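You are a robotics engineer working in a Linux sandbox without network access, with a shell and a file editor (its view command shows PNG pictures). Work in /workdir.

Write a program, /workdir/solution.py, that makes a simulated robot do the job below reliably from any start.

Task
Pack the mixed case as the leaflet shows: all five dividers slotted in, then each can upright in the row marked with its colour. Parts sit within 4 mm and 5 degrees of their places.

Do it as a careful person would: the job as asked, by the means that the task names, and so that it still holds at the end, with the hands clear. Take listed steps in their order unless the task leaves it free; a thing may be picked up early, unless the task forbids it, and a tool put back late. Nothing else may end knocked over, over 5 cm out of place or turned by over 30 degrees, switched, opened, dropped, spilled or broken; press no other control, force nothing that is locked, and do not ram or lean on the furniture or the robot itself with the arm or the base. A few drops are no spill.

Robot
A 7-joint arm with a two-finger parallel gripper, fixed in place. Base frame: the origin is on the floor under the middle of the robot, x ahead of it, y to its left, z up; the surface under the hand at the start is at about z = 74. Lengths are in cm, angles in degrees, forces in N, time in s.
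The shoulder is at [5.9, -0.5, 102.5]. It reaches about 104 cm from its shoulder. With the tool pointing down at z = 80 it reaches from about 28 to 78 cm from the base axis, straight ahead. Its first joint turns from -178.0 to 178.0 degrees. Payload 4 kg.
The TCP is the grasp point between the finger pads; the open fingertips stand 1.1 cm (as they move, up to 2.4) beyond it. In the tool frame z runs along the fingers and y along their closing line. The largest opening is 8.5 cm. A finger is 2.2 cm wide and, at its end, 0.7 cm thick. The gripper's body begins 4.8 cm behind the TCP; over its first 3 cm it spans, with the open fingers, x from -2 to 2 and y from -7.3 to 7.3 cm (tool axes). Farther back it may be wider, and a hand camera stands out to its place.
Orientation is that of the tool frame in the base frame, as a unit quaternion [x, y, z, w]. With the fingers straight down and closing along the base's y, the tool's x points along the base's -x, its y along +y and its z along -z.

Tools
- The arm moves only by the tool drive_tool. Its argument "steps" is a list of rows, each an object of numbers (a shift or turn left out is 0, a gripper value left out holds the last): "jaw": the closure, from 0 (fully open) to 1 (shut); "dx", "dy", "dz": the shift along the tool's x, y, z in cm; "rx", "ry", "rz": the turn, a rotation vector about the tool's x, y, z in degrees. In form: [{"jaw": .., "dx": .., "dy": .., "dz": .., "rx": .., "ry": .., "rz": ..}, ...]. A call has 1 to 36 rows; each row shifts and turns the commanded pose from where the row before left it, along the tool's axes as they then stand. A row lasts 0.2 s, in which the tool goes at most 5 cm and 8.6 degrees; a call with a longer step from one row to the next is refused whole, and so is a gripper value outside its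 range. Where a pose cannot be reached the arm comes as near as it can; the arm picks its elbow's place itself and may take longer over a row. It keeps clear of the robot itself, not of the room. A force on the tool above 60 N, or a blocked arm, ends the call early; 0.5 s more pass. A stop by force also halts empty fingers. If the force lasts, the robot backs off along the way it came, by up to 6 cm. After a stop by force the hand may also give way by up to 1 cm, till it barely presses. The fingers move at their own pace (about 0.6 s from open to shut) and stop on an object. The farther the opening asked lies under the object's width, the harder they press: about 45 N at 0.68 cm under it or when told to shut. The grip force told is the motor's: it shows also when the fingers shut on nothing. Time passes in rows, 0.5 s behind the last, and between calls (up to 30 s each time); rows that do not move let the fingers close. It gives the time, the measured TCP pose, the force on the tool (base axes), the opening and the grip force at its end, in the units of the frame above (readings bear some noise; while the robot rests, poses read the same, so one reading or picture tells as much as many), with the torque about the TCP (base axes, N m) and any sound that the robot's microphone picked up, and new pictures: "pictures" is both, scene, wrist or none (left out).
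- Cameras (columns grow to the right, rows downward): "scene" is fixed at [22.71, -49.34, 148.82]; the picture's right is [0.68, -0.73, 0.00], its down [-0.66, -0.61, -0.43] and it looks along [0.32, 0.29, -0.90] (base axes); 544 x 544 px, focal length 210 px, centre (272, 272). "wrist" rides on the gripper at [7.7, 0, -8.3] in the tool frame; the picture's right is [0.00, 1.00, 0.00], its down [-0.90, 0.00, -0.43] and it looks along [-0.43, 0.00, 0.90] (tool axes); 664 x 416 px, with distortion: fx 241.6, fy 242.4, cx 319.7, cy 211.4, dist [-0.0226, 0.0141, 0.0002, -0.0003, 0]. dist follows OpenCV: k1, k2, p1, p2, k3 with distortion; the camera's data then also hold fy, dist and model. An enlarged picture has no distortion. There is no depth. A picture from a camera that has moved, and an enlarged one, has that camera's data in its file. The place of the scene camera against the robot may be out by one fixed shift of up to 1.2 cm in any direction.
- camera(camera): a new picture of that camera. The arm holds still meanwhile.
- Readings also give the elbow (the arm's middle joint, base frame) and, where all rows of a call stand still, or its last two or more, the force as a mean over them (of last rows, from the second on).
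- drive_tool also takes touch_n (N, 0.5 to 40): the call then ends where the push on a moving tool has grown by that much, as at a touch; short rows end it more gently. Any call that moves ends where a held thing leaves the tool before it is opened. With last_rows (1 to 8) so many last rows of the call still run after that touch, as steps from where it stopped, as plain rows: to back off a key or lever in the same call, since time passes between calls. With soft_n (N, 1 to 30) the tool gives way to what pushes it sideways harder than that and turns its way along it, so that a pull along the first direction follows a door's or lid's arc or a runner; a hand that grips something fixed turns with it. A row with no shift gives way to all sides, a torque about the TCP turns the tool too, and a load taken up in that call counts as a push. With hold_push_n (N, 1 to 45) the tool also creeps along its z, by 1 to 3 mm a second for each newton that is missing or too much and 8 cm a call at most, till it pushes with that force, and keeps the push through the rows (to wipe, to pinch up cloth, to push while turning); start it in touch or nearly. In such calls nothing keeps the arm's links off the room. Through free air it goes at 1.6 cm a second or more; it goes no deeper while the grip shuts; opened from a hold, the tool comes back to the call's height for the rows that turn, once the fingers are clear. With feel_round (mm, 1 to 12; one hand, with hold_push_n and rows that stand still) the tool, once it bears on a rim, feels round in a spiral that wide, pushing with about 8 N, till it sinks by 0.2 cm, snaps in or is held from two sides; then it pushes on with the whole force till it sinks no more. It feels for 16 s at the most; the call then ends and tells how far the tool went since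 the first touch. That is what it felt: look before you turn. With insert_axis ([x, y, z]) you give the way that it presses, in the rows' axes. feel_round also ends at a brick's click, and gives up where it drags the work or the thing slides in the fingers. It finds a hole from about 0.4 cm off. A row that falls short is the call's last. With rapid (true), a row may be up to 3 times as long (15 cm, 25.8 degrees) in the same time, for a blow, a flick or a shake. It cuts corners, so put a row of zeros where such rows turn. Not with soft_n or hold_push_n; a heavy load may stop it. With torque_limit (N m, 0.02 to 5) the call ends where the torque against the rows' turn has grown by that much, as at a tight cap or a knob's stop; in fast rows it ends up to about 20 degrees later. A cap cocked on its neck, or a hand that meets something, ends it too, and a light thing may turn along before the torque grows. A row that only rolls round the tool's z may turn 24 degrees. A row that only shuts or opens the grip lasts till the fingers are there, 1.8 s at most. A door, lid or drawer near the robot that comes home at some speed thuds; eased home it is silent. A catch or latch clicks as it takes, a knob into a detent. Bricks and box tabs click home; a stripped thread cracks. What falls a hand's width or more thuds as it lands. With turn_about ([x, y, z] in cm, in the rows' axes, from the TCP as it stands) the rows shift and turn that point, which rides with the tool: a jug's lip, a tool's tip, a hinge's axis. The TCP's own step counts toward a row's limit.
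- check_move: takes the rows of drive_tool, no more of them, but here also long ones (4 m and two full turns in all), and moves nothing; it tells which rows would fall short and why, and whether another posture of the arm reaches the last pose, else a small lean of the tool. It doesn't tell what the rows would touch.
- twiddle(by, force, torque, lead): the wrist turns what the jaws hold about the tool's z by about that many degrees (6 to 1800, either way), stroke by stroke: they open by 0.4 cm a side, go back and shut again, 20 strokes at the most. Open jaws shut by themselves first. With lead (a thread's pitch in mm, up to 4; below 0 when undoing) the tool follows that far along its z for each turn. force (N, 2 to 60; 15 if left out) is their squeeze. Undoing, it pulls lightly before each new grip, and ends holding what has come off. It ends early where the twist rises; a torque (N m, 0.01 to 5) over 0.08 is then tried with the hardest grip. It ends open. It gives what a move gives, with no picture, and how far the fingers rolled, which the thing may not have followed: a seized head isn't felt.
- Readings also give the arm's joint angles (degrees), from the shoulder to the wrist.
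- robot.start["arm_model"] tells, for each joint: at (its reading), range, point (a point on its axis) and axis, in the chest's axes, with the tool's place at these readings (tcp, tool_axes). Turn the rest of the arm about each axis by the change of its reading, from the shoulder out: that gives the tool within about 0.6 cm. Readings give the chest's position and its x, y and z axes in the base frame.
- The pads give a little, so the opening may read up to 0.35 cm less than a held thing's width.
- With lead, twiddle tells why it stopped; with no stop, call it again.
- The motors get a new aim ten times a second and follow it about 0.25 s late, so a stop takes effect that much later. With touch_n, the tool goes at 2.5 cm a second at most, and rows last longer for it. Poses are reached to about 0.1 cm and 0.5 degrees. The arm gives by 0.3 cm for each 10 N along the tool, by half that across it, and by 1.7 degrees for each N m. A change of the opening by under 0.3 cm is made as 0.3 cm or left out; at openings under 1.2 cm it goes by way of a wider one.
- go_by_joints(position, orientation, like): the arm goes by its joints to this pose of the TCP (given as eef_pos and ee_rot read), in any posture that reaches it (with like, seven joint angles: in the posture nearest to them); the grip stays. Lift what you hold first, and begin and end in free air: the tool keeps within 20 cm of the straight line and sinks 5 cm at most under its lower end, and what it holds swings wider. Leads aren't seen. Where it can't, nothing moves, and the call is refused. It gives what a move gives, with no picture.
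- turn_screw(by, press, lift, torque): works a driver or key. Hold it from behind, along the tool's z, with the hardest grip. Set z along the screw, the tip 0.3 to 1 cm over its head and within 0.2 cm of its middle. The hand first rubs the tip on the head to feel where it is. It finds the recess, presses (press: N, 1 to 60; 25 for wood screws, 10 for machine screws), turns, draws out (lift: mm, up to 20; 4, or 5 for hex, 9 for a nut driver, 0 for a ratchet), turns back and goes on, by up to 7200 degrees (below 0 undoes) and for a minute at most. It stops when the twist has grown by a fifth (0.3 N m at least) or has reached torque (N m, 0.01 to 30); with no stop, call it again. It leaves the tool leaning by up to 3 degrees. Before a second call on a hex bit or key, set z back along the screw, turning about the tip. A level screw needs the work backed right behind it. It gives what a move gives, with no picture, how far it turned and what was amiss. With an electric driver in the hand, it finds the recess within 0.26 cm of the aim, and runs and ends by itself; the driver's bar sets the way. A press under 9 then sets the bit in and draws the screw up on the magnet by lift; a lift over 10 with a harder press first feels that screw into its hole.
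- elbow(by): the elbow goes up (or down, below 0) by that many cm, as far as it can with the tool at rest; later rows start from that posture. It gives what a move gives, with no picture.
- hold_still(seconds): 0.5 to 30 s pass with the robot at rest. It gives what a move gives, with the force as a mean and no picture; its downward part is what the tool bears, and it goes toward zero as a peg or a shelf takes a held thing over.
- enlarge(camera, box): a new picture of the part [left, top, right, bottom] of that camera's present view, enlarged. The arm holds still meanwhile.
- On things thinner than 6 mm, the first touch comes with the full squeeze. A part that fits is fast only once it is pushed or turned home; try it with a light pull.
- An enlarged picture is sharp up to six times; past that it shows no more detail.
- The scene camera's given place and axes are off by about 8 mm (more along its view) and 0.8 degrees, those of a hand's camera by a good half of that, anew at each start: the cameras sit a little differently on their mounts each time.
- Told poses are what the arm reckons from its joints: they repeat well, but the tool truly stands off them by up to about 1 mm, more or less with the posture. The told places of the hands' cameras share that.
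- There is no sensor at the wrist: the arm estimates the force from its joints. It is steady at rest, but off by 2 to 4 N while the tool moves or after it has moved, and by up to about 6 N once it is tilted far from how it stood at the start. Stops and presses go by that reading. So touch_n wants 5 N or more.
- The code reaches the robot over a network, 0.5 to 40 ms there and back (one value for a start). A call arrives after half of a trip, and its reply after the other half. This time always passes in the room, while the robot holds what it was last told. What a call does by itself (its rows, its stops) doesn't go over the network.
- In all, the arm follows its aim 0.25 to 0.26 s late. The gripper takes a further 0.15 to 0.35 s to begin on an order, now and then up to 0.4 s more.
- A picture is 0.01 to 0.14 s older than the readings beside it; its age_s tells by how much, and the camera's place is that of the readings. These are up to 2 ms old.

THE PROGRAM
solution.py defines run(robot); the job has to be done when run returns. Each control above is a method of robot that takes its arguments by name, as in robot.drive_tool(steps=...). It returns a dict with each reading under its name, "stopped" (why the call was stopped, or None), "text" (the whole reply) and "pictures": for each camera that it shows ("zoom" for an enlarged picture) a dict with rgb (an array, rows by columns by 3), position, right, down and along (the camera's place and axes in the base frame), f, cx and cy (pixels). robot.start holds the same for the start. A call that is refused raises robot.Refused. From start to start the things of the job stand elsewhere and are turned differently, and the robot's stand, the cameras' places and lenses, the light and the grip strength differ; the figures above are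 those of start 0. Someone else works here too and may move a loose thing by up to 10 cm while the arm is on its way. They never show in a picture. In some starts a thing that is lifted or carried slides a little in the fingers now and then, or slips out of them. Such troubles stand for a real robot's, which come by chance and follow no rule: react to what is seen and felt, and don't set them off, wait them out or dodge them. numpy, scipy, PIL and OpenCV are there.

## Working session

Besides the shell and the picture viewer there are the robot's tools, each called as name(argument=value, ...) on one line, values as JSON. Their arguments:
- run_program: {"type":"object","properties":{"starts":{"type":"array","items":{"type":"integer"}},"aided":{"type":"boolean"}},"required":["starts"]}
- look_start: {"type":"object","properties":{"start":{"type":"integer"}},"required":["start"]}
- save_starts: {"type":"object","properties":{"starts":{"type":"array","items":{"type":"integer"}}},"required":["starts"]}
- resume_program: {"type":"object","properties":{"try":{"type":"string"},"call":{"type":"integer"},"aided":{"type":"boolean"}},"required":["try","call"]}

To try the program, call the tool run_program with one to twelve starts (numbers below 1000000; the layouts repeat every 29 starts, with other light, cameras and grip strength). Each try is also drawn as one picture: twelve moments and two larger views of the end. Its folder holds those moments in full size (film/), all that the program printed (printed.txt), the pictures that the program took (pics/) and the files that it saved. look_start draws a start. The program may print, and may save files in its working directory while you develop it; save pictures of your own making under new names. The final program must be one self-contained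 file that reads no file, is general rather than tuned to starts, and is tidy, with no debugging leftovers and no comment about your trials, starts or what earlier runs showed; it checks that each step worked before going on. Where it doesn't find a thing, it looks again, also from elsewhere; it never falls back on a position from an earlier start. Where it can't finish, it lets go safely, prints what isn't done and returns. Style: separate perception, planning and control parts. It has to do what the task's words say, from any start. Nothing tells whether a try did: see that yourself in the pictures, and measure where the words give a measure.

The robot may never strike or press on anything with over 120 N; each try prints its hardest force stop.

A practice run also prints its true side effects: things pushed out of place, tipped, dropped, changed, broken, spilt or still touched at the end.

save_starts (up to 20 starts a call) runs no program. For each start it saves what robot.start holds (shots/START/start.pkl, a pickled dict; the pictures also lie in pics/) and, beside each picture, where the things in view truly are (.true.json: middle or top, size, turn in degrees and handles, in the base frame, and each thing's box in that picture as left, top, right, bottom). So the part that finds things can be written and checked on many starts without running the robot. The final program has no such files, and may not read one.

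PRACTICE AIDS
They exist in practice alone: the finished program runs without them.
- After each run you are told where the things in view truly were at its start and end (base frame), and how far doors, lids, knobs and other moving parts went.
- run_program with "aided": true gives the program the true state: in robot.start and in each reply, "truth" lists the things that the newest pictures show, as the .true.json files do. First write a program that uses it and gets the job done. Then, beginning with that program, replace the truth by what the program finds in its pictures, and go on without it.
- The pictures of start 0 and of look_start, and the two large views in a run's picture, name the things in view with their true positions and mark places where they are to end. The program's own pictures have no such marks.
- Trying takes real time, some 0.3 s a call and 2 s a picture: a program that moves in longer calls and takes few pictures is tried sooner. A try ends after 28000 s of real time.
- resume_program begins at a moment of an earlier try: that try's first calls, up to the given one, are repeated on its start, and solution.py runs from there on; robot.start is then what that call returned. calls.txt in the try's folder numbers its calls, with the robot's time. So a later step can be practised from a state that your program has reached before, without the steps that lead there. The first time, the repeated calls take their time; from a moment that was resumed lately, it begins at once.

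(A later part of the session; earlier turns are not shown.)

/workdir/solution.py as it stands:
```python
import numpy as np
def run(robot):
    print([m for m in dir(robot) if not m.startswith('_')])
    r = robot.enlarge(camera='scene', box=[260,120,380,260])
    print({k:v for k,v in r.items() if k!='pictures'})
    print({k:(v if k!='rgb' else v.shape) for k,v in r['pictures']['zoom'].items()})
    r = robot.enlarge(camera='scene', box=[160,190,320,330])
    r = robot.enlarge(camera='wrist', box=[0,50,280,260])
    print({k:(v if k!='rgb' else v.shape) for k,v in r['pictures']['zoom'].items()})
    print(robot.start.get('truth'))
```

```bash
cd /workdir; ls -R runs/003_start0; cat runs/003_start0/printed.txt | head -5 | cut -c1-1500; cat runs/003_start0/calls.txt
```

```text
runs/003_start0:
calls.txt
film
film.png
pics
printed.txt
solution.py

runs/003_start0/film:
00_0s.png
01_0s.png
02_0s.png
03_0s.png
04_0s.png
05_0s.png
06_0s.png
07_0s.png
08_0s.png
09_0s.png
10_0s.png
11_0s.png

runs/003_start0/pics:
000_scene.json
000_scene.png
000_wrist.json
000_wrist.png
001_zoom.json
001_zoom.png
002_zoom.json
002_zoom.png
003_zoom.json
003_zoom.png
['Refused', 'start']
{'stopped': None, 'text': '3.89 times; it has an f, cx and cy of its own', '3.89 times; it has an f, cx and cy of its own': '', 'truth': [{'name': 'can case', 'centre': [45.8, -11.0, 77.9], 'size': [31.2, 22.0, 7.8], 'yaw': -88.0, 'tilt': 0, 'foot_top_z': [74.0, 81.8]}, {'name': 'long divider', 'centre': [42.7, 12.1, 78.3], 'size': [28.3, 0.3, 7.0], 'yaw': -2.0, 'tilt': 0, 'foot_top_z': [74.8, 81.8]}, {'name': 'long divider', 'centre': [42.6, 8.7, 78.3], 'size': [28.3, 0.3, 7.0], 'yaw': -2.0, 'tilt': 0, 'foot_top_z': [74.8, 81.8]}, {'name': 'short divider', 'centre': [46.0, -31.6, 78.3], 'size': [21.1, 0.3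, 7.0], 'yaw': 4.0, 'tilt': 0, 'foot_top_z': [74.8, 81.8]}, {'name': 'short divider', 'centre': [46.3, -35.0, 78.3], 'size': [21.1, 0.3, 7.0], 'yaw': 4.0, 'tilt': 0, 'foot_top_z': [74.8, 81.8]}, {'name': 'short divider', 'centre': [46.5, -38.4, 78.3], 'size': [21.1, 0.3, 7.0], 'yaw': 4.0, 'tilt': 0, 'foot_top_z': [74.8, 81.8]}, {'name': 'pale ale can', 'centre': [42.1, 32.5, 81.8], 'size': [6.6, 6.6, 15.7], 'yaw': -33.0, 'tilt': 0, 'foot_top_z': [74.0, 89.7]}, {'name': 'pale ale can', 'centre': [66.2, 19.3, 81.8], 'size': [6.6, 6.6, 15.7], 'yaw': 133.0, 'tilt': 0, 'foot_top_z': [74.0, 89.7]}, {'name': 'pale ale can', 'centre': [55.0, 44.0, 81.8], 'size': [6.6, 6.6, 15.7], 'yaw': 104.0, 'tilt': 0, 'foot_top_z': [74.0, 89.7]}, {'name': 'lager can', 'centre': [32.7, 20.7, 81.8], 'size': [6.6, 6.6, 15.7], 'yaw': -129.0, 'tilt': 0, 'foot_top_z': [74.0, 89.7]}, {'name': 'lager can
{'position': array([ 22.71, -49.34, 148.82]), 'right': array([ 0.6801, -0.7331,  0.    ]), 'down': array([-0.6608, -0.613 , -0.4331]), 'along': array([ 0.3175,  0.2945, -0.9013]), 'f': 815.0, 'cx': 85.5, 'cy': 590.6, 'age_s': 0.042, 'rgb': (544, 544, 3)}
{'position': array([ 36.27,  14.78, 115.58]), 'right': array([-0.003 ,  1.    ,  0.0016]), 'down': array([0.9017, 0.002 , 0.4322]), 'along': array([ 0.4322,  0.0027, -0.9017]), 'f': 475.1, 'cx': 673.5, 'cy': 318.9, 'age_s': 0.029, 'rgb': (415, 664, 3)}
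[{'name': 'can case', 'centre': [45.8, -11.0, 77.9], 'size': [31.2, 22.0, 7.8], 'yaw': -88.0, 'tilt': 0, 'foot_top_z': [74.0, 81.8]}, {'name': 'long divider', 'centre': [42.7, 12.1, 78.3], 'size': [28.3, 0.3, 7.0], 'yaw': -2.0, 'tilt': 0, 'foot_top_z': [74.8, 81.8]}, {'name': 'long divider', 'centre': [42.6, 8.7, 78.3], 'size': [28.3, 0.3, 7.0], 'yaw': -2.0, 'tilt': 0, 'foot_top_z': [74.8, 81.8]}, {'name': 'short divider', 'centre': [46.0, -31.6, 78.3], 'size': [21.1, 0.3, 7.0], 'yaw': 4.0, 'tilt': 0, 'foot_top_z': [74.8, 81.8]}, {'name': 'short divider', 'centre': [46.3, -35.0, 78.3], 'size': [21.1, 0.3, 7.0], 'yaw': 4.0, 'tilt': 0, 'foot_top_z': [74.8, 81.8]}, {'name': 'short divider', 'centre': [46.5, -38.4, 78.3], 'size': [21.1, 0.3, 7.0], 'yaw': 4.0, 'tilt': 0, 'foot_top_z': [74.8, 81.8]}, {'name': 'pale ale can', 'centre': [42.1, 32.5, 81.8], 'size': [6.6, 6.6, 15.7], 'yaw': -33.0, 'tilt': 0, 'foot_top_z': [74.0, 89.7]}, {'name': 'pale ale can', 'centre': [66.2, 19.3, 81.8], 'size': [6.6, 6.6, 15.7], 'yaw': 133.0, 'tilt': 0, 'foot_top_z': [74.0, 89.7]}, {'name': 'pale ale can', 'centre': [55.0, 44.0, 81.8], 'size': [6.6, 6.6, 15.7], 'yaw': 104.0, 'tilt': 0, 'foot_top_z': [74.0, 89.7]}, {'name': 'lager can', 'centre': [32.7, 20.7, 81.8], 'size': [6.6, 6.6, 15.7], 'yaw': -129.0, 'tilt': 0, 'foot_top_z': [74.0, 89.7]}, {'name': 'lager can', 'centre': [53.8, 23.2, 81.8], 'size': [6.6, 6.6, 15.7], 'yaw': -99.0, 'tilt': 0, 'foot_top_z': [74.0, 89.7]}, {'name': 'lager can', 'c
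1 0.0 s enlarge
2 0.1 s enlarge
3 0.1 s enlarge
```

View /workdir/runs/003_start0/film.png

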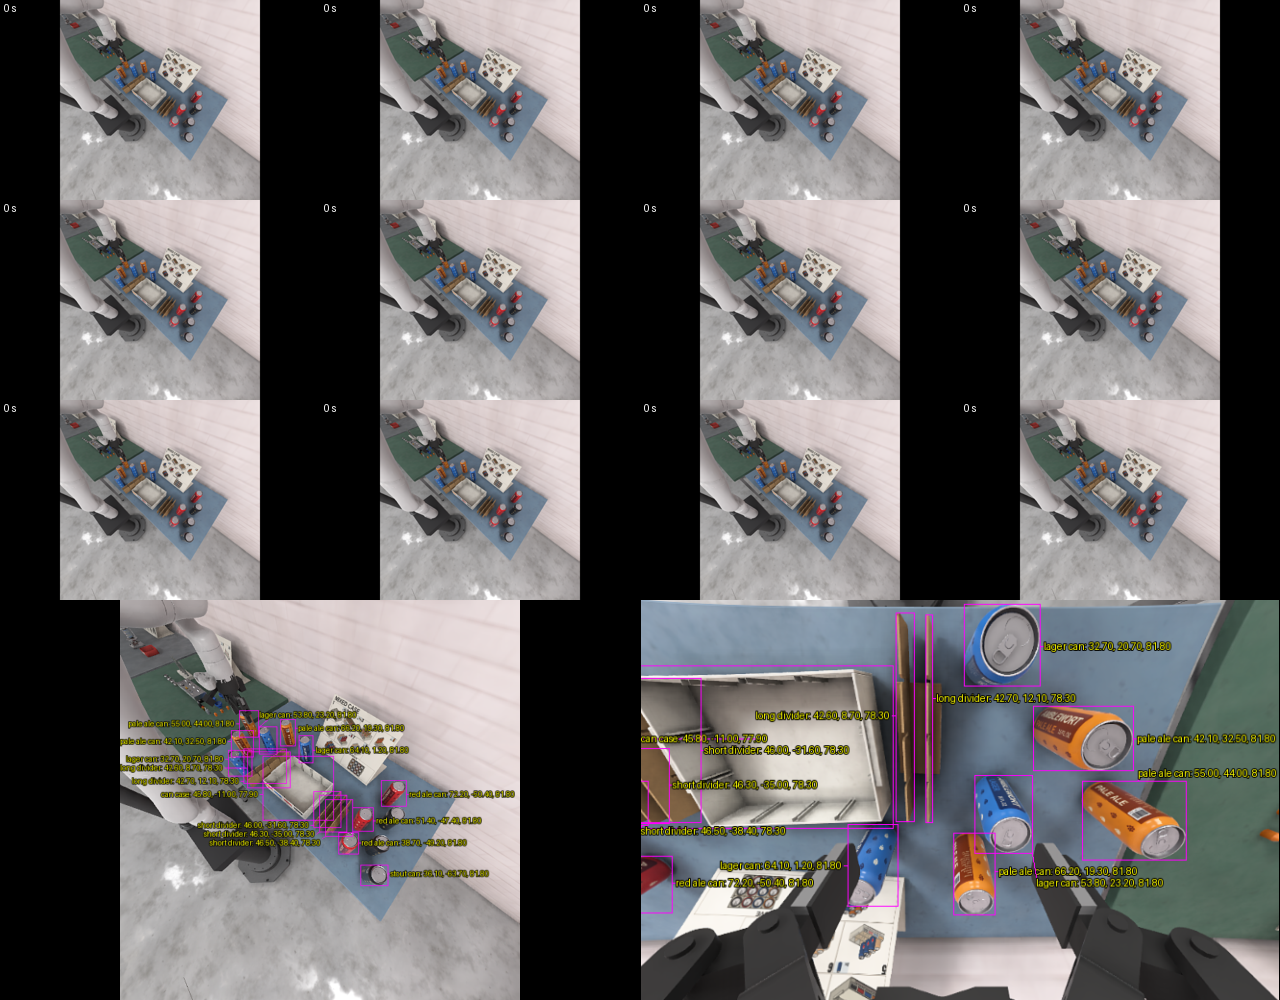

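View /workdir/runs/003_start0/pics/001_zoom.png

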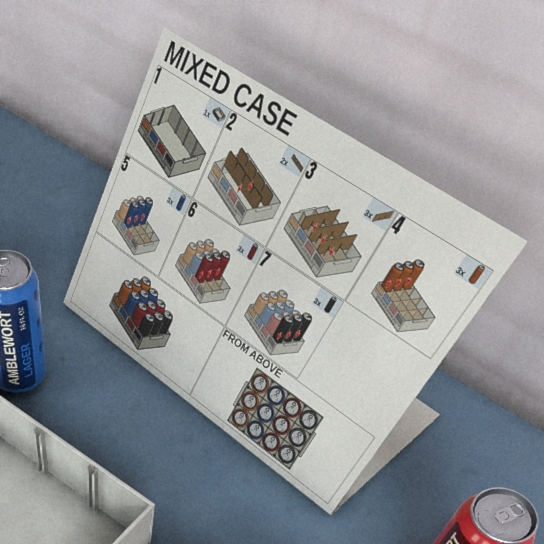

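View /workdir/runs/003_start0/pics/002_zoom.png

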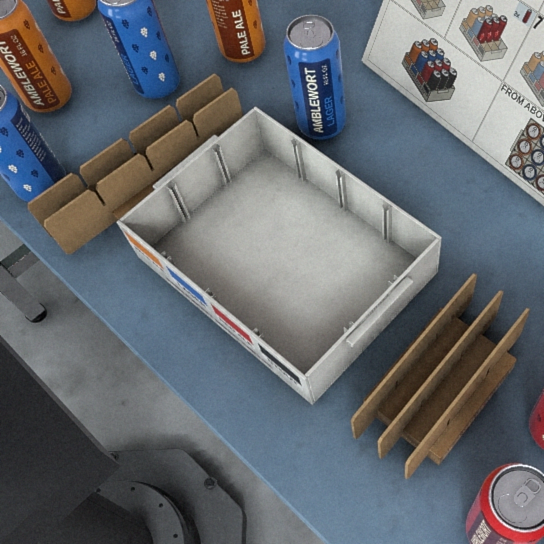

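View /workdir/runs/003_start0/pics/003_zoom.png

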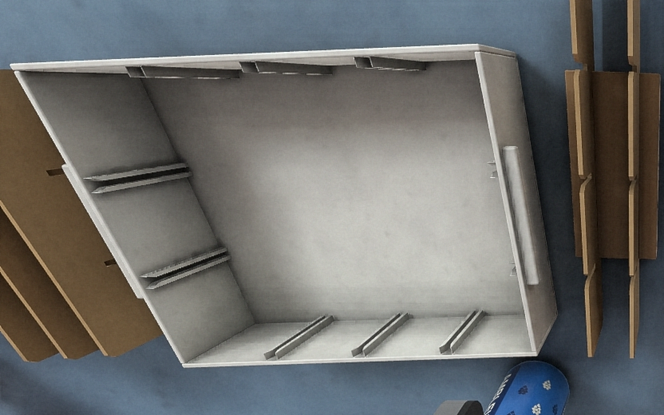

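```bash
mkdir -p /workdir/dev; cd /workdir; cat > dev/explib.py <<'EOF'
import numpy as np, pickle, math
from scipy.spatial.transform import Rotation as Rot
def down(yaw, tilt=0.0):
    """tool x at heading yaw, fingers down; tilt>0 leans fingertips toward tool +x"""
    c,s=math.cos(math.radians(yaw)),math.sin(math.radians(yaw))
    R=np.array([[c,s,0],[s,-c,0],[0,0,-1.0]])
    return R@Rot.from_euler('y',tilt,degrees=True).as_matrix()
class Arm:
    def __init__(s,robot):
        s.r=robot; s.up(robot.start); s.jaw=0
    def up(s,r):
        s.last=r
        s.p=np.array(r['eef_pos'],float); s.R=Rot.from_quat(r['ee_rot']).as_matrix(); s.q=np.array(r['joint angles'])
    def rows(s,p,R,step=4.5,ang=8.0,p0=None,R0=None):
        p0=s.p if p0 is None else p0; R0=s.R if R0 is None else R0
        rv=Rot.from_matrix(R0.T@R).as_rotvec(degrees=True)
        n=max(1,math.ceil(np.linalg.norm(p-p0)/step),math.ceil(np.linalg.norm(rv)/ang))
        out=[];Rc=R0
        for i in range(n):
            d=Rc.T@((p-p0)/n)
            out.append(dict(dx=d[0],dy=d[1],dz=d[2],rx=rv[0]/n,ry=rv[1]/n,rz=rv[2]/n))
            Rc=Rc@Rot.from_rotvec(rv/n,degrees=True).as_matrix()
        return [{k:float(v) for k,v in r.items()} for r in out]
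    def go(s,p,R=None,step=4.5,ang=8.0,**kw):
        p=np.array(p,float); R=s.R if R is None else R
        rows=s.rows(p,R,step,ang)
        for i in range(0,len(rows),36):
            r=s.r.drive_tool(steps=rows[i:i+36],**kw); s.up(r)
        e=Rot.from_matrix(R.T@s.R).as_rotvec(degrees=True)
        print('go',np.round(p,2),'err',np.round(s.p-p,2),np.round(e,2),'q',s.q,'F',r['force'],'t',r['t'],r['stopped'])
        return r
    def grip(s,jaw,n=1):
        r=s.r.drive_tool(steps=[dict(jaw=jaw)]*n); s.up(r)
        print('grip',jaw,r['width'],r['gripper_force'],r['force'],r['t']); return r
EOF
cat dev/explib.py > solution.py; cat >> solution.py <<'EOF'
def run(robot):
    a=Arm(robot)
    r=a.go([45,0,112],down(180)); print(r['text'])
    print(robot.check_move(steps=[dict(rz=90)])['text'])
    print(robot.check_move(steps=[dict(rz=-90)])['text'])
    robot.camera(camera='wrist')
    a.go([45,-11,108],down(90)) 
    robot.camera(camera='wrist')
    a.go([45,-11,108],down(0))
    robot.camera(camera='wrist')
    a.go([45,-11,108],down(-90))
    robot.camera(camera='wrist')
    a.go([45,-11,108],down(0))
    r=robot.camera(camera='scene'); print(r['text'])
    r=robot.enlarge(camera='scene',box=[170,130,290,250])
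EOF
```

```text
(no output)
```

run_program(starts=[0])

```text
start 0: the program ran to its end; ended at 13 s after 13 calls; force stops 0; side effects: none; picture: runs/004_start0/film.png
truly, at the start (base frame, cm): can case middle [45.8, -11.0, 77.9], turned -88.0 degrees; long divider middle [42.7, 12.1, 78.3], turned -2.0 degrees; long divider middle [42.6, 8.7, 78.3], turned -2.0 degrees; short divider middle [46.0, -31.6, 78.3], turned 4.0 degrees; short divider middle [46.3, -35.0, 78.3], turned 4.0 degrees; short divider middle [46.5, -38.4, 78.3], turned 4.0 degrees; pale ale can middle [42.1, 32.5, 81.8], turned -33.0 degrees; pale ale can middle [66.2, 19.3, 81.8], turned 133.0 degrees; pale ale can middle [55.0, 44.0, 81.8], turned 104.0 degrees; lager can middle [32.7, 20.7, 81.8], turned -129.0 degrees; lager can middle [53.8, 23.2, 81.8], turned -99.0 degrees; lager can middle [64.1, 1.2, 81.8], turned -39.0 degrees; red ale can middle [38.7, -49.2, 81.8], turned -92.0 degrees; red ale can middle [51.4, -47.4, 81.8], turned 177.0 degrees; red ale can middle [72.2, -50.4, 81.8], turned -111.0 degrees; stout can middle [36.1, -63.7, 81.8], turned -2.0 degrees
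truly, at the end (base frame, cm): can case middle [45.8, -11.0, 77.9], turned -88.0 degrees; long divider middle [42.7, 12.1, 78.3], turned -2.0 degrees; long divider middle [42.6, 8.7, 78.3], turned -2.0 degrees; short divider middle [46.0, -31.6, 78.3], turned 4.0 degrees; short divider middle [46.3, -35.0, 78.3], turned 4.0 degrees; short divider middle [46.5, -38.4, 78.3], turned 4.0 degrees; pale ale can middle [42.1, 32.5, 81.8], turned -33.0 degrees; pale ale can middle [66.2, 19.3, 81.8], turned 133.0 degrees; pale ale can middle [55.0, 44.0, 81.8], turned 104.0 degrees; lager can middle [32.7, 20.7, 81.8], turned -129.0 degrees; lager can middle [53.8, 23.2, 81.8], turned -99.0 degrees; lager can middle [64.1, 1.2, 81.8], turned -39.0 degrees; red ale can middle [38.7, -49.2, 81.8], turned -92.0 degrees; red ale can middle [51.4, -47.4, 81.8], turned 177.0 degrees; red ale can middle [72.2, -50.4, 81.8], turned -111.0 degrees; stout can middle [36.1, -63.7, 81.8], turned -2.0 degrees
go [ 45.   0. 112.] err [-0.07  0.02  0.02] [-0.23 -0.11 -0.11] q [-38.1  16.1 -51.7  80.2  12.4  89.5 167.6] F [1.8, 1.3, 0.2] t 1.5 None
t: 1.5
eef_pos: [44.93, 0.02, 112.02]
ee_rot: [-0.001, 1.0, 0.002, 0.001]
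force: [1.8, 1.3, 0.2]
ft_torque: [-0.02, 0.26, -0.04]
width: 8.51
gripper_force: 0.0
joint angles: [-38.1, 16.1, -51.7, 80.2, 12.4, 89.5, 167.6]
elbow: [14.32, -7.48, 143.01]
joints allow a turn about the tool's z of: [350.0, -50.0]
chest position: [0.01, -0.01, 102.48]
chest axes: [[1.0, -0.0001, 0.0], [0.0001, 1.0, 0.0], [0.0, 0.0, 1.0]]
every row is in reach
would fall short: row 1 (row 1: joint 6, 7 at its end (1 is at the shoulder); short by 0.1 cm and 38.0 degrees; another posture of the arm reaches the last pose)
go [ 45. -11. 108.] err [0.01 0.02 0.02] [0.24 0.08 0.16] q [-38.2  15.4 -29.8  84.4   7.6  82.4  98.1] F [0.0, 1.8, 1.4] t 4.5 None
go [ 45. -11. 108.] err [0.03 0.03 0.11] [-0.11  0.11  0.23] q [-26.8  13.6 -14.3  84.9   3.4  81.8  12.3] F [-0.5, 1.1, 0.5] t 7.4 None
go [ 45. -11. 108.] err [-0.03 -0.04 -0.1 ] [0.24 0.08 0.  ] q [-18.5  12.9  -3.3  85.7   0.8  81.3 -74.8] F [1.1, 2.5, -0.6] t 10.3 None
go [ 45. -11. 108.] err [ 0.   -0.04  0.05] [-0.34 -0.23 -0.34] q [-26.9  13.8 -14.7  84.7   3.8  82.1  12.5] F [1.0, 0.7, 1.0] t 13.3 None
taken
```

```bash
cd /workdir; ls runs/004_start0/pics | grep png; cat > dev/mont.py <<'EOF'
import sys,cv2,numpy as np
def mont(files,out,cols=2,scale=1.0):
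    ims=[cv2.imread(f) if isinstance(f,str) else f for f in files]
    h=max(i.shape[0] for i in ims); w=max(i.shape[1] for i in ims)
    rows=(len(ims)+cols-1)//cols
    M=np.zeros((h*rows,w*cols,3),np.uint8)
    for k,i in enumerate(ims):
        y,x=(k//cols)*h,(k%cols)*w
        M[y:y+i.shape[0],x:x+i.shape[1]]=i
        if isinstance(files[k],str): cv2.putText(M,'/'.join(files[k].split('/')[-3::2]),(x+4,y+14),0,0.45,(0,255,255),1)
    if scale!=1: M=cv2.resize(M,None,fx=scale,fy=scale,interpolation=cv2.INTER_AREA if scale<1 else cv2.INTER_CUBIC)
    cv2.imwrite(out,M)
if __name__=='__main__':
    mont(sys.argv[4:],sys.argv[1],int(sys.argv[2]),float(sys.argv[3]))
EOF
python3 dev/mont.py /tmp/m.png 2 1 $(ls runs/004_start0/pics/*wrist.png | tail -n +2) runs/004_start0/pics/*zoom.png
```

```text
000_scene.png
000_wrist.png
004_wrist.png
006_wrist.png
009_wrist.png
011_wrist.png
014_scene.png
015_zoom.png
```

View /tmp/m.png

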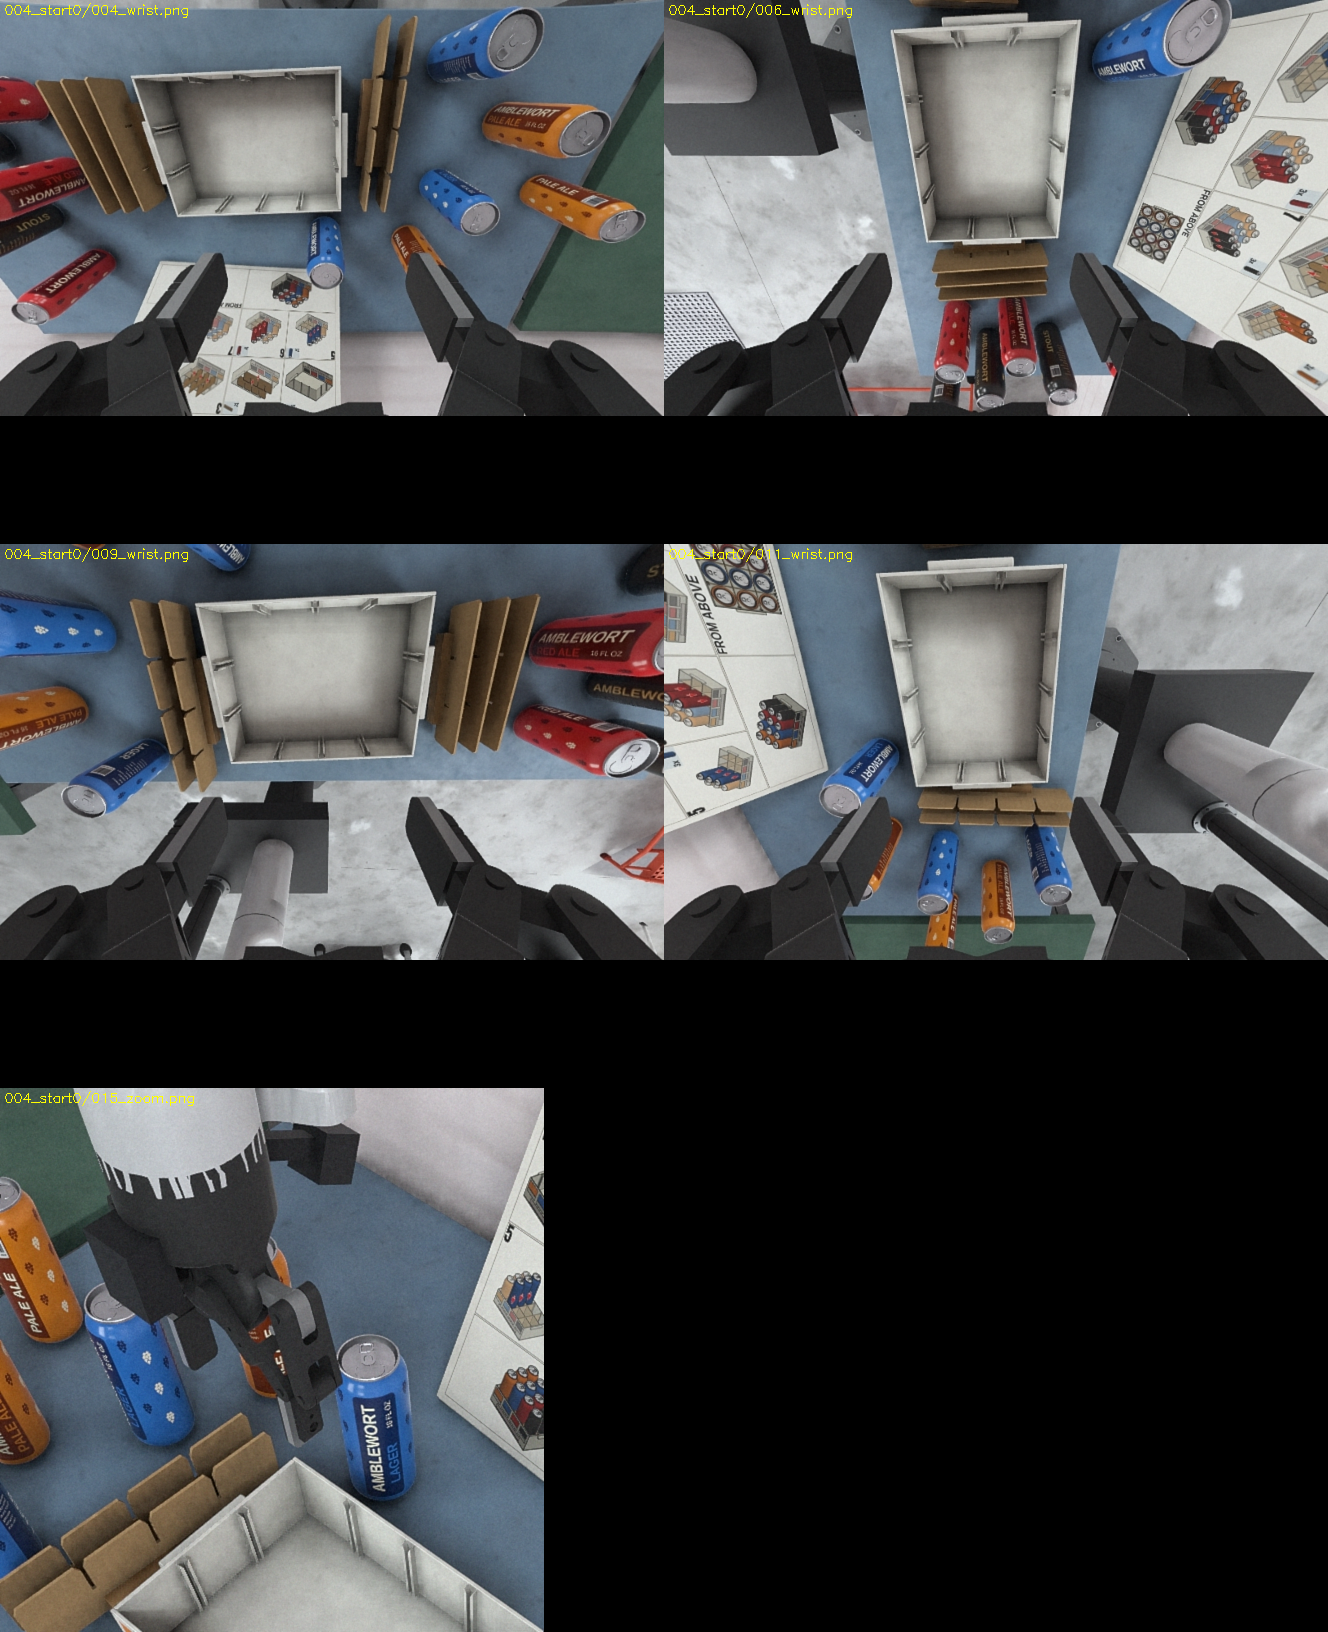

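```bash
cd /workdir; python3 - <<'EOF'
import pickle,cv2,numpy as np,sys
sys.path.insert(0,'dev')
from mont import mont
ims=[]
for s in range(20):
    d=pickle.load(open(f'shots/{s}/start.pkl','rb'))
    c=d['pictures']['scene']
    # top-down rectification at table height
    xs=np.arange(105,10,-0.45); ys=np.arange(75,-90,-0.45)
    X,Y=np.meshgrid(xs,ys,indexing='ij')
    P=np.stack([X,Y,0*X+74],-1)-c['position']
    z=P@c['along']; u=P@c['right']/z*c['f']+c['cx']; v=P@c['down']/z*c['f']+c['cy']
    im=cv2.remap(c['rgb'][...,::-1].copy(),u.astype('f4'),v.astype('f4'),cv2.INTER_CUBIC)
    cv2.putText(im,str(s),(4,16),0,0.6,(0,255,255),2)
    ims.append(im)
mont(ims,'/tmp/m.png',4)
EOF
```

```text
(no output)
```

View /tmp/m.png

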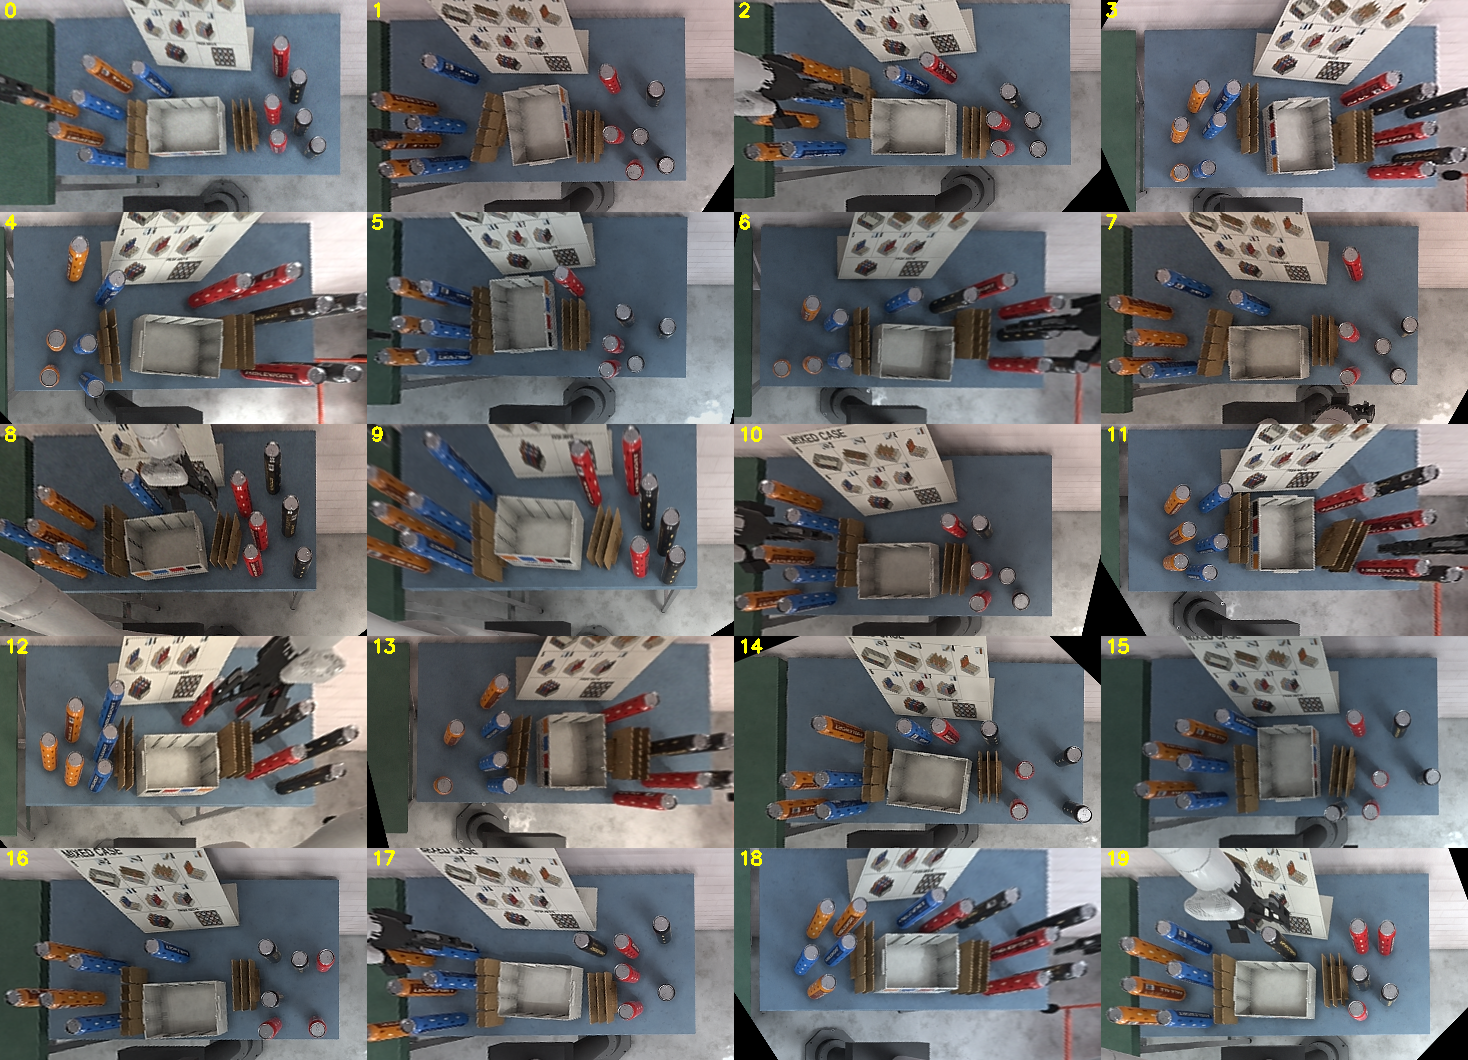

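```bash
cd /workdir; cat >> dev/explib.py <<'EOF'
def proj(c,P):
    d=np.array(P,float)-c['position']; z=d@c['along']
    x,y=d@c['right']/z,d@c['down']/z
    if 'dist' in c:
        k=c['dist']; r2=x*x+y*y; g=1+k[0]*r2+k[1]*r2*r2; x,y=x*g,y*g
    return np.stack([x*c['f']+c['cx'],y*c.get('fy',c['f'])+c['cy']],-1)
def zoom(robot,c,P,half,cam='wrist'):
    u,v=proj(c,P); h=half*416/664 if cam=='wrist' else half
    return robot.enlarge(camera=cam,box=[int(u-half),int(v-h),int(u+half),int(v+h)])
EOF
cat dev/explib.py > solution.py; cat >> solution.py <<'EOF'
def run(robot):
    a=Arm(robot)
    def pic(): return robot.camera(camera='wrist')['pictures']['wrist']
    a.go([45,-11,112],down(170)); pic()
    a.go([45,-11,108],down(90)); pic()
    a.go([45,-11,108],down(45)); pic()
    a.go([45,-11,108],down(0)); pic()
    a.go([45,-11,116],down(0)); pic()
    a.go([52,-11,106],down(0,20)); pic()
    a.go([45,-11,108],down(-45)); pic()
    a.go([45,-11,108],down(-90)); pic()
    a.go([45,-18,106],down(-90,20)); pic()
    a.go([45,-25,106],down(-90,-20)); pic()
    # close-ups of the guides
    a.go([45,-11,96],down(-90)); 
    a.go([42.7,-14,90],down(-90)); c=pic()
    zoom(robot,c,[42.7,-25.2,80.5],56)
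    a.go([45.8,-14,88],down(-90,-15)); c=pic()
    zoom(robot,c,[42.1,3.2,79],70)
    a.go([45.8,-11,96],down(-90))
    a.go([45.8,-11,96],down(0))
    a.go([48,-11,90],down(0)); c=pic()
    zoom(robot,c,[56.4,-10.6,80.5],56)
    zoom(robot,c,[35.2,-11.4,79],70)
    # dividers from the side
    a.go([45.8,-11,100],down(0))
    a.go([43,-5,100],down(-90,-10)); c=pic()
    zoom(robot,c,[42.6,8.7,79],130)
    a.go([43,0,104],down(-90,-25)); c=pic()
    zoom(robot,c,[42.6,8.7,79],130)
    zoom(robot,c,[53.8,23.2,84],80)
    a.go([43,0,104],down(0))
    a.go([46,-22,102],down(90,-10)); c=pic()
    zoom(robot,c,[46,-31.6,79],110)
    a.go([46,-35,100],down(0)); c=pic()
    zoom(robot,c,[46.3,-35,80],170)
    a.go([42.6,10,104],down(0)); c=pic()
    zoom(robot,c,[42.6,10,80],170)
EOF
```

```text
(no output)
```

run_program(starts=[0])

```text
start 0: the program crashed; ended at 22 s after 24 calls; force stops 0; side effects: none; picture: runs/005_start0/film.png
truly, at the start (base frame, cm): can case middle [45.8, -11.0, 77.9], turned -88.0 degrees; long divider middle [42.7, 12.1, 78.3], turned -2.0 degrees; long divider middle [42.6, 8.7, 78.3], turned -2.0 degrees; short divider middle [46.0, -31.6, 78.3], turned 4.0 degrees; short divider middle [46.3, -35.0, 78.3], turned 4.0 degrees; short divider middle [46.5, -38.4, 78.3], turned 4.0 degrees; pale ale can middle [42.1, 32.5, 81.8], turned -33.0 degrees; pale ale can middle [66.2, 19.3, 81.8], turned 133.0 degrees; pale ale can middle [55.0, 44.0, 81.8], turned 104.0 degrees; lager can middle [32.7, 20.7, 81.8], turned -129.0 degrees; lager can middle [53.8, 23.2, 81.8], turned -99.0 degrees; lager can middle [64.1, 1.2, 81.8], turned -39.0 degrees; red ale can middle [38.7, -49.2, 81.8], turned -92.0 degrees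; red ale can middle [51.4, -47.4, 81.8], turned 177.0 degrees; red ale can middle [72.2, -50.4, 81.8], turned -111.0 degrees; stout can middle [36.1, -63.7, 81.8], turned -2.0 degrees
truly, at the end (base frame, cm): can case middle [45.8, -11.0, 77.9], turned -88.0 degrees; long divider middle [42.7, 12.1, 78.3], turned -2.0 degrees; long divider middle [42.6, 8.7, 78.3], turned -2.0 degrees; short divider middle [46.0, -31.6, 78.3], turned 4.0 degrees; short divider middle [46.3, -35.0, 78.3], turned 4.0 degrees; short divider middle [46.5, -38.4, 78.3], turned 4.0 degrees; pale ale can middle [42.1, 32.5, 81.8], turned -33.0 degrees; pale ale can middle [66.2, 19.3, 81.8], turned 133.0 degrees; pale ale can middle [55.0, 44.0, 81.8], turned 104.0 degrees; lager can middle [32.7, 20.7, 81.8], turned -129.0 degrees; lager can middle [53.8, 23.2, 81.8], turned -99.0 degrees; lager can middle [64.1, 1.2, 81.8], turned -39.0 degrees; red ale can middle [38.7, -49.2, 81.8], turned -92.0 degrees; red ale can middle [51.4, -47.4, 81.8], turned 177.0 degrees; red ale can middle [72.2, -50.4, 81.8], turned -111.0 degrees; stout can middle [36.1, -63.7, 81.8], turned -2.0 degrees
 [-0.01  0.06 -0.01] [ 0.    0.   -0.24] q [-48.2  17.5 -46.   77.5  12.5  90.1 173.9] F [2.1, 0.1, -0.1] t 2.5 None
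go [ 45. -11. 108.] err [-0.03 -0.05  0.07] [ 0.16 -0.    0.16] q [-38.   15.3 -29.5  84.3   7.5  82.5  98.3] F [-0.7, 1.8, 1.2] t 6.0 None
go [ 45. -11. 108.] err [0.06 0.05 0.  ] [-0.04  0.11  0.08] q [-32.2  14.3 -21.4  84.8   5.1  81.8  55.6] F [0.7, 1.9, 1.0] t 7.7 None
go [ 45. -11. 108.] err [-0.05 -0.05  0.01] [0.11 0.11 0.23] q [-26.8  13.6 -13.9  85.1   3.1  81.7  12.7] F [1.2, 1.8, 0.7] t 9.4 None
go [ 45. -11. 116.] err [-0.05  0.05 -0.07] [-0.34  0.11 -0.34] q [-25.7  13.2 -13.6  71.    3.4  96.   13.1] F [0.7, 2.6, -1.0] t 10.4 None
go [ 52. -11. 106.] err [-0.03 -0.01  0.05] [ 0.23 -0.08  0.04] q [-29.1  10.2 -13.7  96.4  -3.8  54.7  17.7] F [0.2, 1.5, -1.9] t 11.8 None
go [ 45. -11. 108.] err [0.08 0.   0.05] [-0.26 -0.02  0.18] q [-23.1  13.5  -9.5  84.8   2.4  82.  -31.7] F [0.9, 1.1, 0.9] t 13.8 None
go [ 45. -11. 108.] err [ 0.05  0.03 -0.03] [-0.08 -0.08  0.  ] q [-17.8  13.2  -2.4  85.2   0.5  81.8 -74.7] F [0.7, -0.1, 0.9] t 15.5 None
go [ 45. -18. 106.] err [-0.05 -0.08 -0.02] [ 0.21 -0.04  0.2 ] q [-11.3  12.8  -0.3  92.8  20.8  71.4 -85.3] F [-0.4, 0.2, -1.3] t 16.6 None
go [ 45. -25. 106.] err [0.03 0.11 0.04] [-0.22  0.12 -0.29] q [-42.7  30.8  -0.8  65.6 -14.2  97.1 -47.8] F [0.9, 2.3, -0.1] t 18.4 None
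go [ 45. -11.  96.] err [ 0.11 -0.03 -0.03] [0.16 0.   0.16] q [-16.9  18.3  -1.1 101.2   0.3  60.3 -74.6] F [-1.5, 1.4, 0.2] t 20.4 None
go [ 42.7 -14.   90. ] err [-0.09 -0.01  0.04] [-0.16 -0.    0.16] q [-2.100e+01  2.160e+01  2.000e-01  1.094e+02 -1.000e-01  4.910e+01
 -6.900e+01] F [-0.1, 1.2, -0.1] t 22.1 None
Traceback (most recent call last):
  File "solution.py", line 60, in run
    zoom(robot,c,[42.7,-25.2,80.5],56)
    ~~~~^^^^^^^^^^^^^^^^^^^^^^^^^^^^^^
  File "solution.py", line 43, in zoom
    return robot.enlarge(camera=cam,box=[int(u-half),int(v-h),int(u+half),int(v+h)])
           ~~~~~~~~~~~~~^^^^^^^^^^^^^^^^^^^^^^^^^^^^^^^^^^^^^^^^^^^^^^^^^^^^^^^^^^^^
Refused: -1 is not a number from 0 to 416
```

```bash
cd /workdir; python3 - <<'EOF'
s=open('dev/explib.py').read()
s=s.replace("    return robot.enlarge(camera=cam,box=[int(u-half)","    W,H=(664,416) if cam=='wrist' else (544,544)\n    u=min(max(u,half+1),W-half-1); v=min(max(v,h+1),H-h-1)\n    return robot.enlarge(camera=cam,box=[int(u-half)")
s=s.replace("import numpy as np, pickle, math\n","import numpy as np, pickle, math\nnp.set_printoptions(suppress=True,linewidth=200)\n_print=print\ndef print(*a):\n    with open('log.txt','a') as f: _print(*a,file=f)\n")
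open('dev/explib.py','w').write(s)
t=open('solution.py').read()
open('solution.py','w').write(s+t[t.index('def run(robot)'):])
EOF
```

```text
(no output)
```

run_program(starts=[0])

```text
start 0: the program ran to its end; ended at 42 s after 51 calls; force stops 0; side effects: none; picture: runs/006_start0/film.png
truly, at the start (base frame, cm): can case middle [45.8, -11.0, 77.9], turned -88.0 degrees; long divider middle [42.7, 12.1, 78.3], turned -2.0 degrees; long divider middle [42.6, 8.7, 78.3], turned -2.0 degrees; short divider middle [46.0, -31.6, 78.3], turned 4.0 degrees; short divider middle [46.3, -35.0, 78.3], turned 4.0 degrees; short divider middle [46.5, -38.4, 78.3], turned 4.0 degrees; pale ale can middle [42.1, 32.5, 81.8], turned -33.0 degrees; pale ale can middle [66.2, 19.3, 81.8], turned 133.0 degrees; pale ale can middle [55.0, 44.0, 81.8], turned 104.0 degrees; lager can middle [32.7, 20.7, 81.8], turned -129.0 degrees; lager can middle [53.8, 23.2, 81.8], turned -99.0 degrees; lager can middle [64.1, 1.2, 81.8], turned -39.0 degrees; red ale can middle [38.7, -49.2, 81.8], turned -92.0 degrees; red ale can middle [51.4, -47.4, 81.8], turned 177.0 degrees; red ale can middle [72.2, -50.4, 81.8], turned -111.0 degrees; stout can middle [36.1, -63.7, 81.8], turned -2.0 degrees
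truly, at the end (base frame, cm): can case middle [45.8, -11.0, 77.9], turned -88.0 degrees; long divider middle [42.7, 12.1, 78.3], turned -2.0 degrees; long divider middle [42.6, 8.7, 78.3], turned -2.0 degrees; short divider middle [46.0, -31.6, 78.3], turned 4.0 degrees; short divider middle [46.3, -35.0, 78.3], turned 4.0 degrees; short divider middle [46.5, -38.4, 78.3], turned 4.0 degrees; pale ale can middle [42.1, 32.5, 81.8], turned -33.0 degrees; pale ale can middle [66.2, 19.3, 81.8], turned 133.0 degrees; pale ale can middle [55.0, 44.0, 81.8], turned 104.0 degrees; lager can middle [32.7, 20.7, 81.8], turned -129.0 degrees; lager can middle [53.8, 23.2, 81.8], turned -99.0 degrees; lager can middle [64.1, 1.2, 81.8], turned -39.0 degrees; red ale can middle [38.7, -49.2, 81.8], turned -92.0 degrees; red ale can middle [51.4, -47.4, 81.8], turned 177.0 degrees; red ale can middle [72.2, -50.4, 81.8], turned -111.0 degrees; stout can middle [36.1, -63.7, 81.8], turned -2.0 degrees
```

```bash
cd /workdir; ls runs/006_start0 runs/006_start0/pics | grep -v json | tr '\n' ' '; python3 dev/mont.py /tmp/m.png 2 1 $(ls runs/006_start0/pics/*zoom.png)
```

```text
runs/006_start0: calls.txt film film.png log.txt pics printed.txt solution.py  runs/006_start0/pics: 000_scene.png 000_wrist.png 002_wrist.png 004_wrist.png 007_wrist.png 009_wrist.png 011_wrist.png 013_wrist.png 016_wrist.png 018_wrist.png 020_wrist.png 022_wrist.png 026_wrist.png 027_zoom.png 029_wrist.png 030_zoom.png 035_wrist.png 036_zoom.png 037_zoom.png 041_wrist.png 042_zoom.png 044_wrist.png 045_zoom.png 046_zoom.png 050_wrist.png 051_zoom.png 053_wrist.png 054_zoom.png 057_wrist.png 058_zoom.png 
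```

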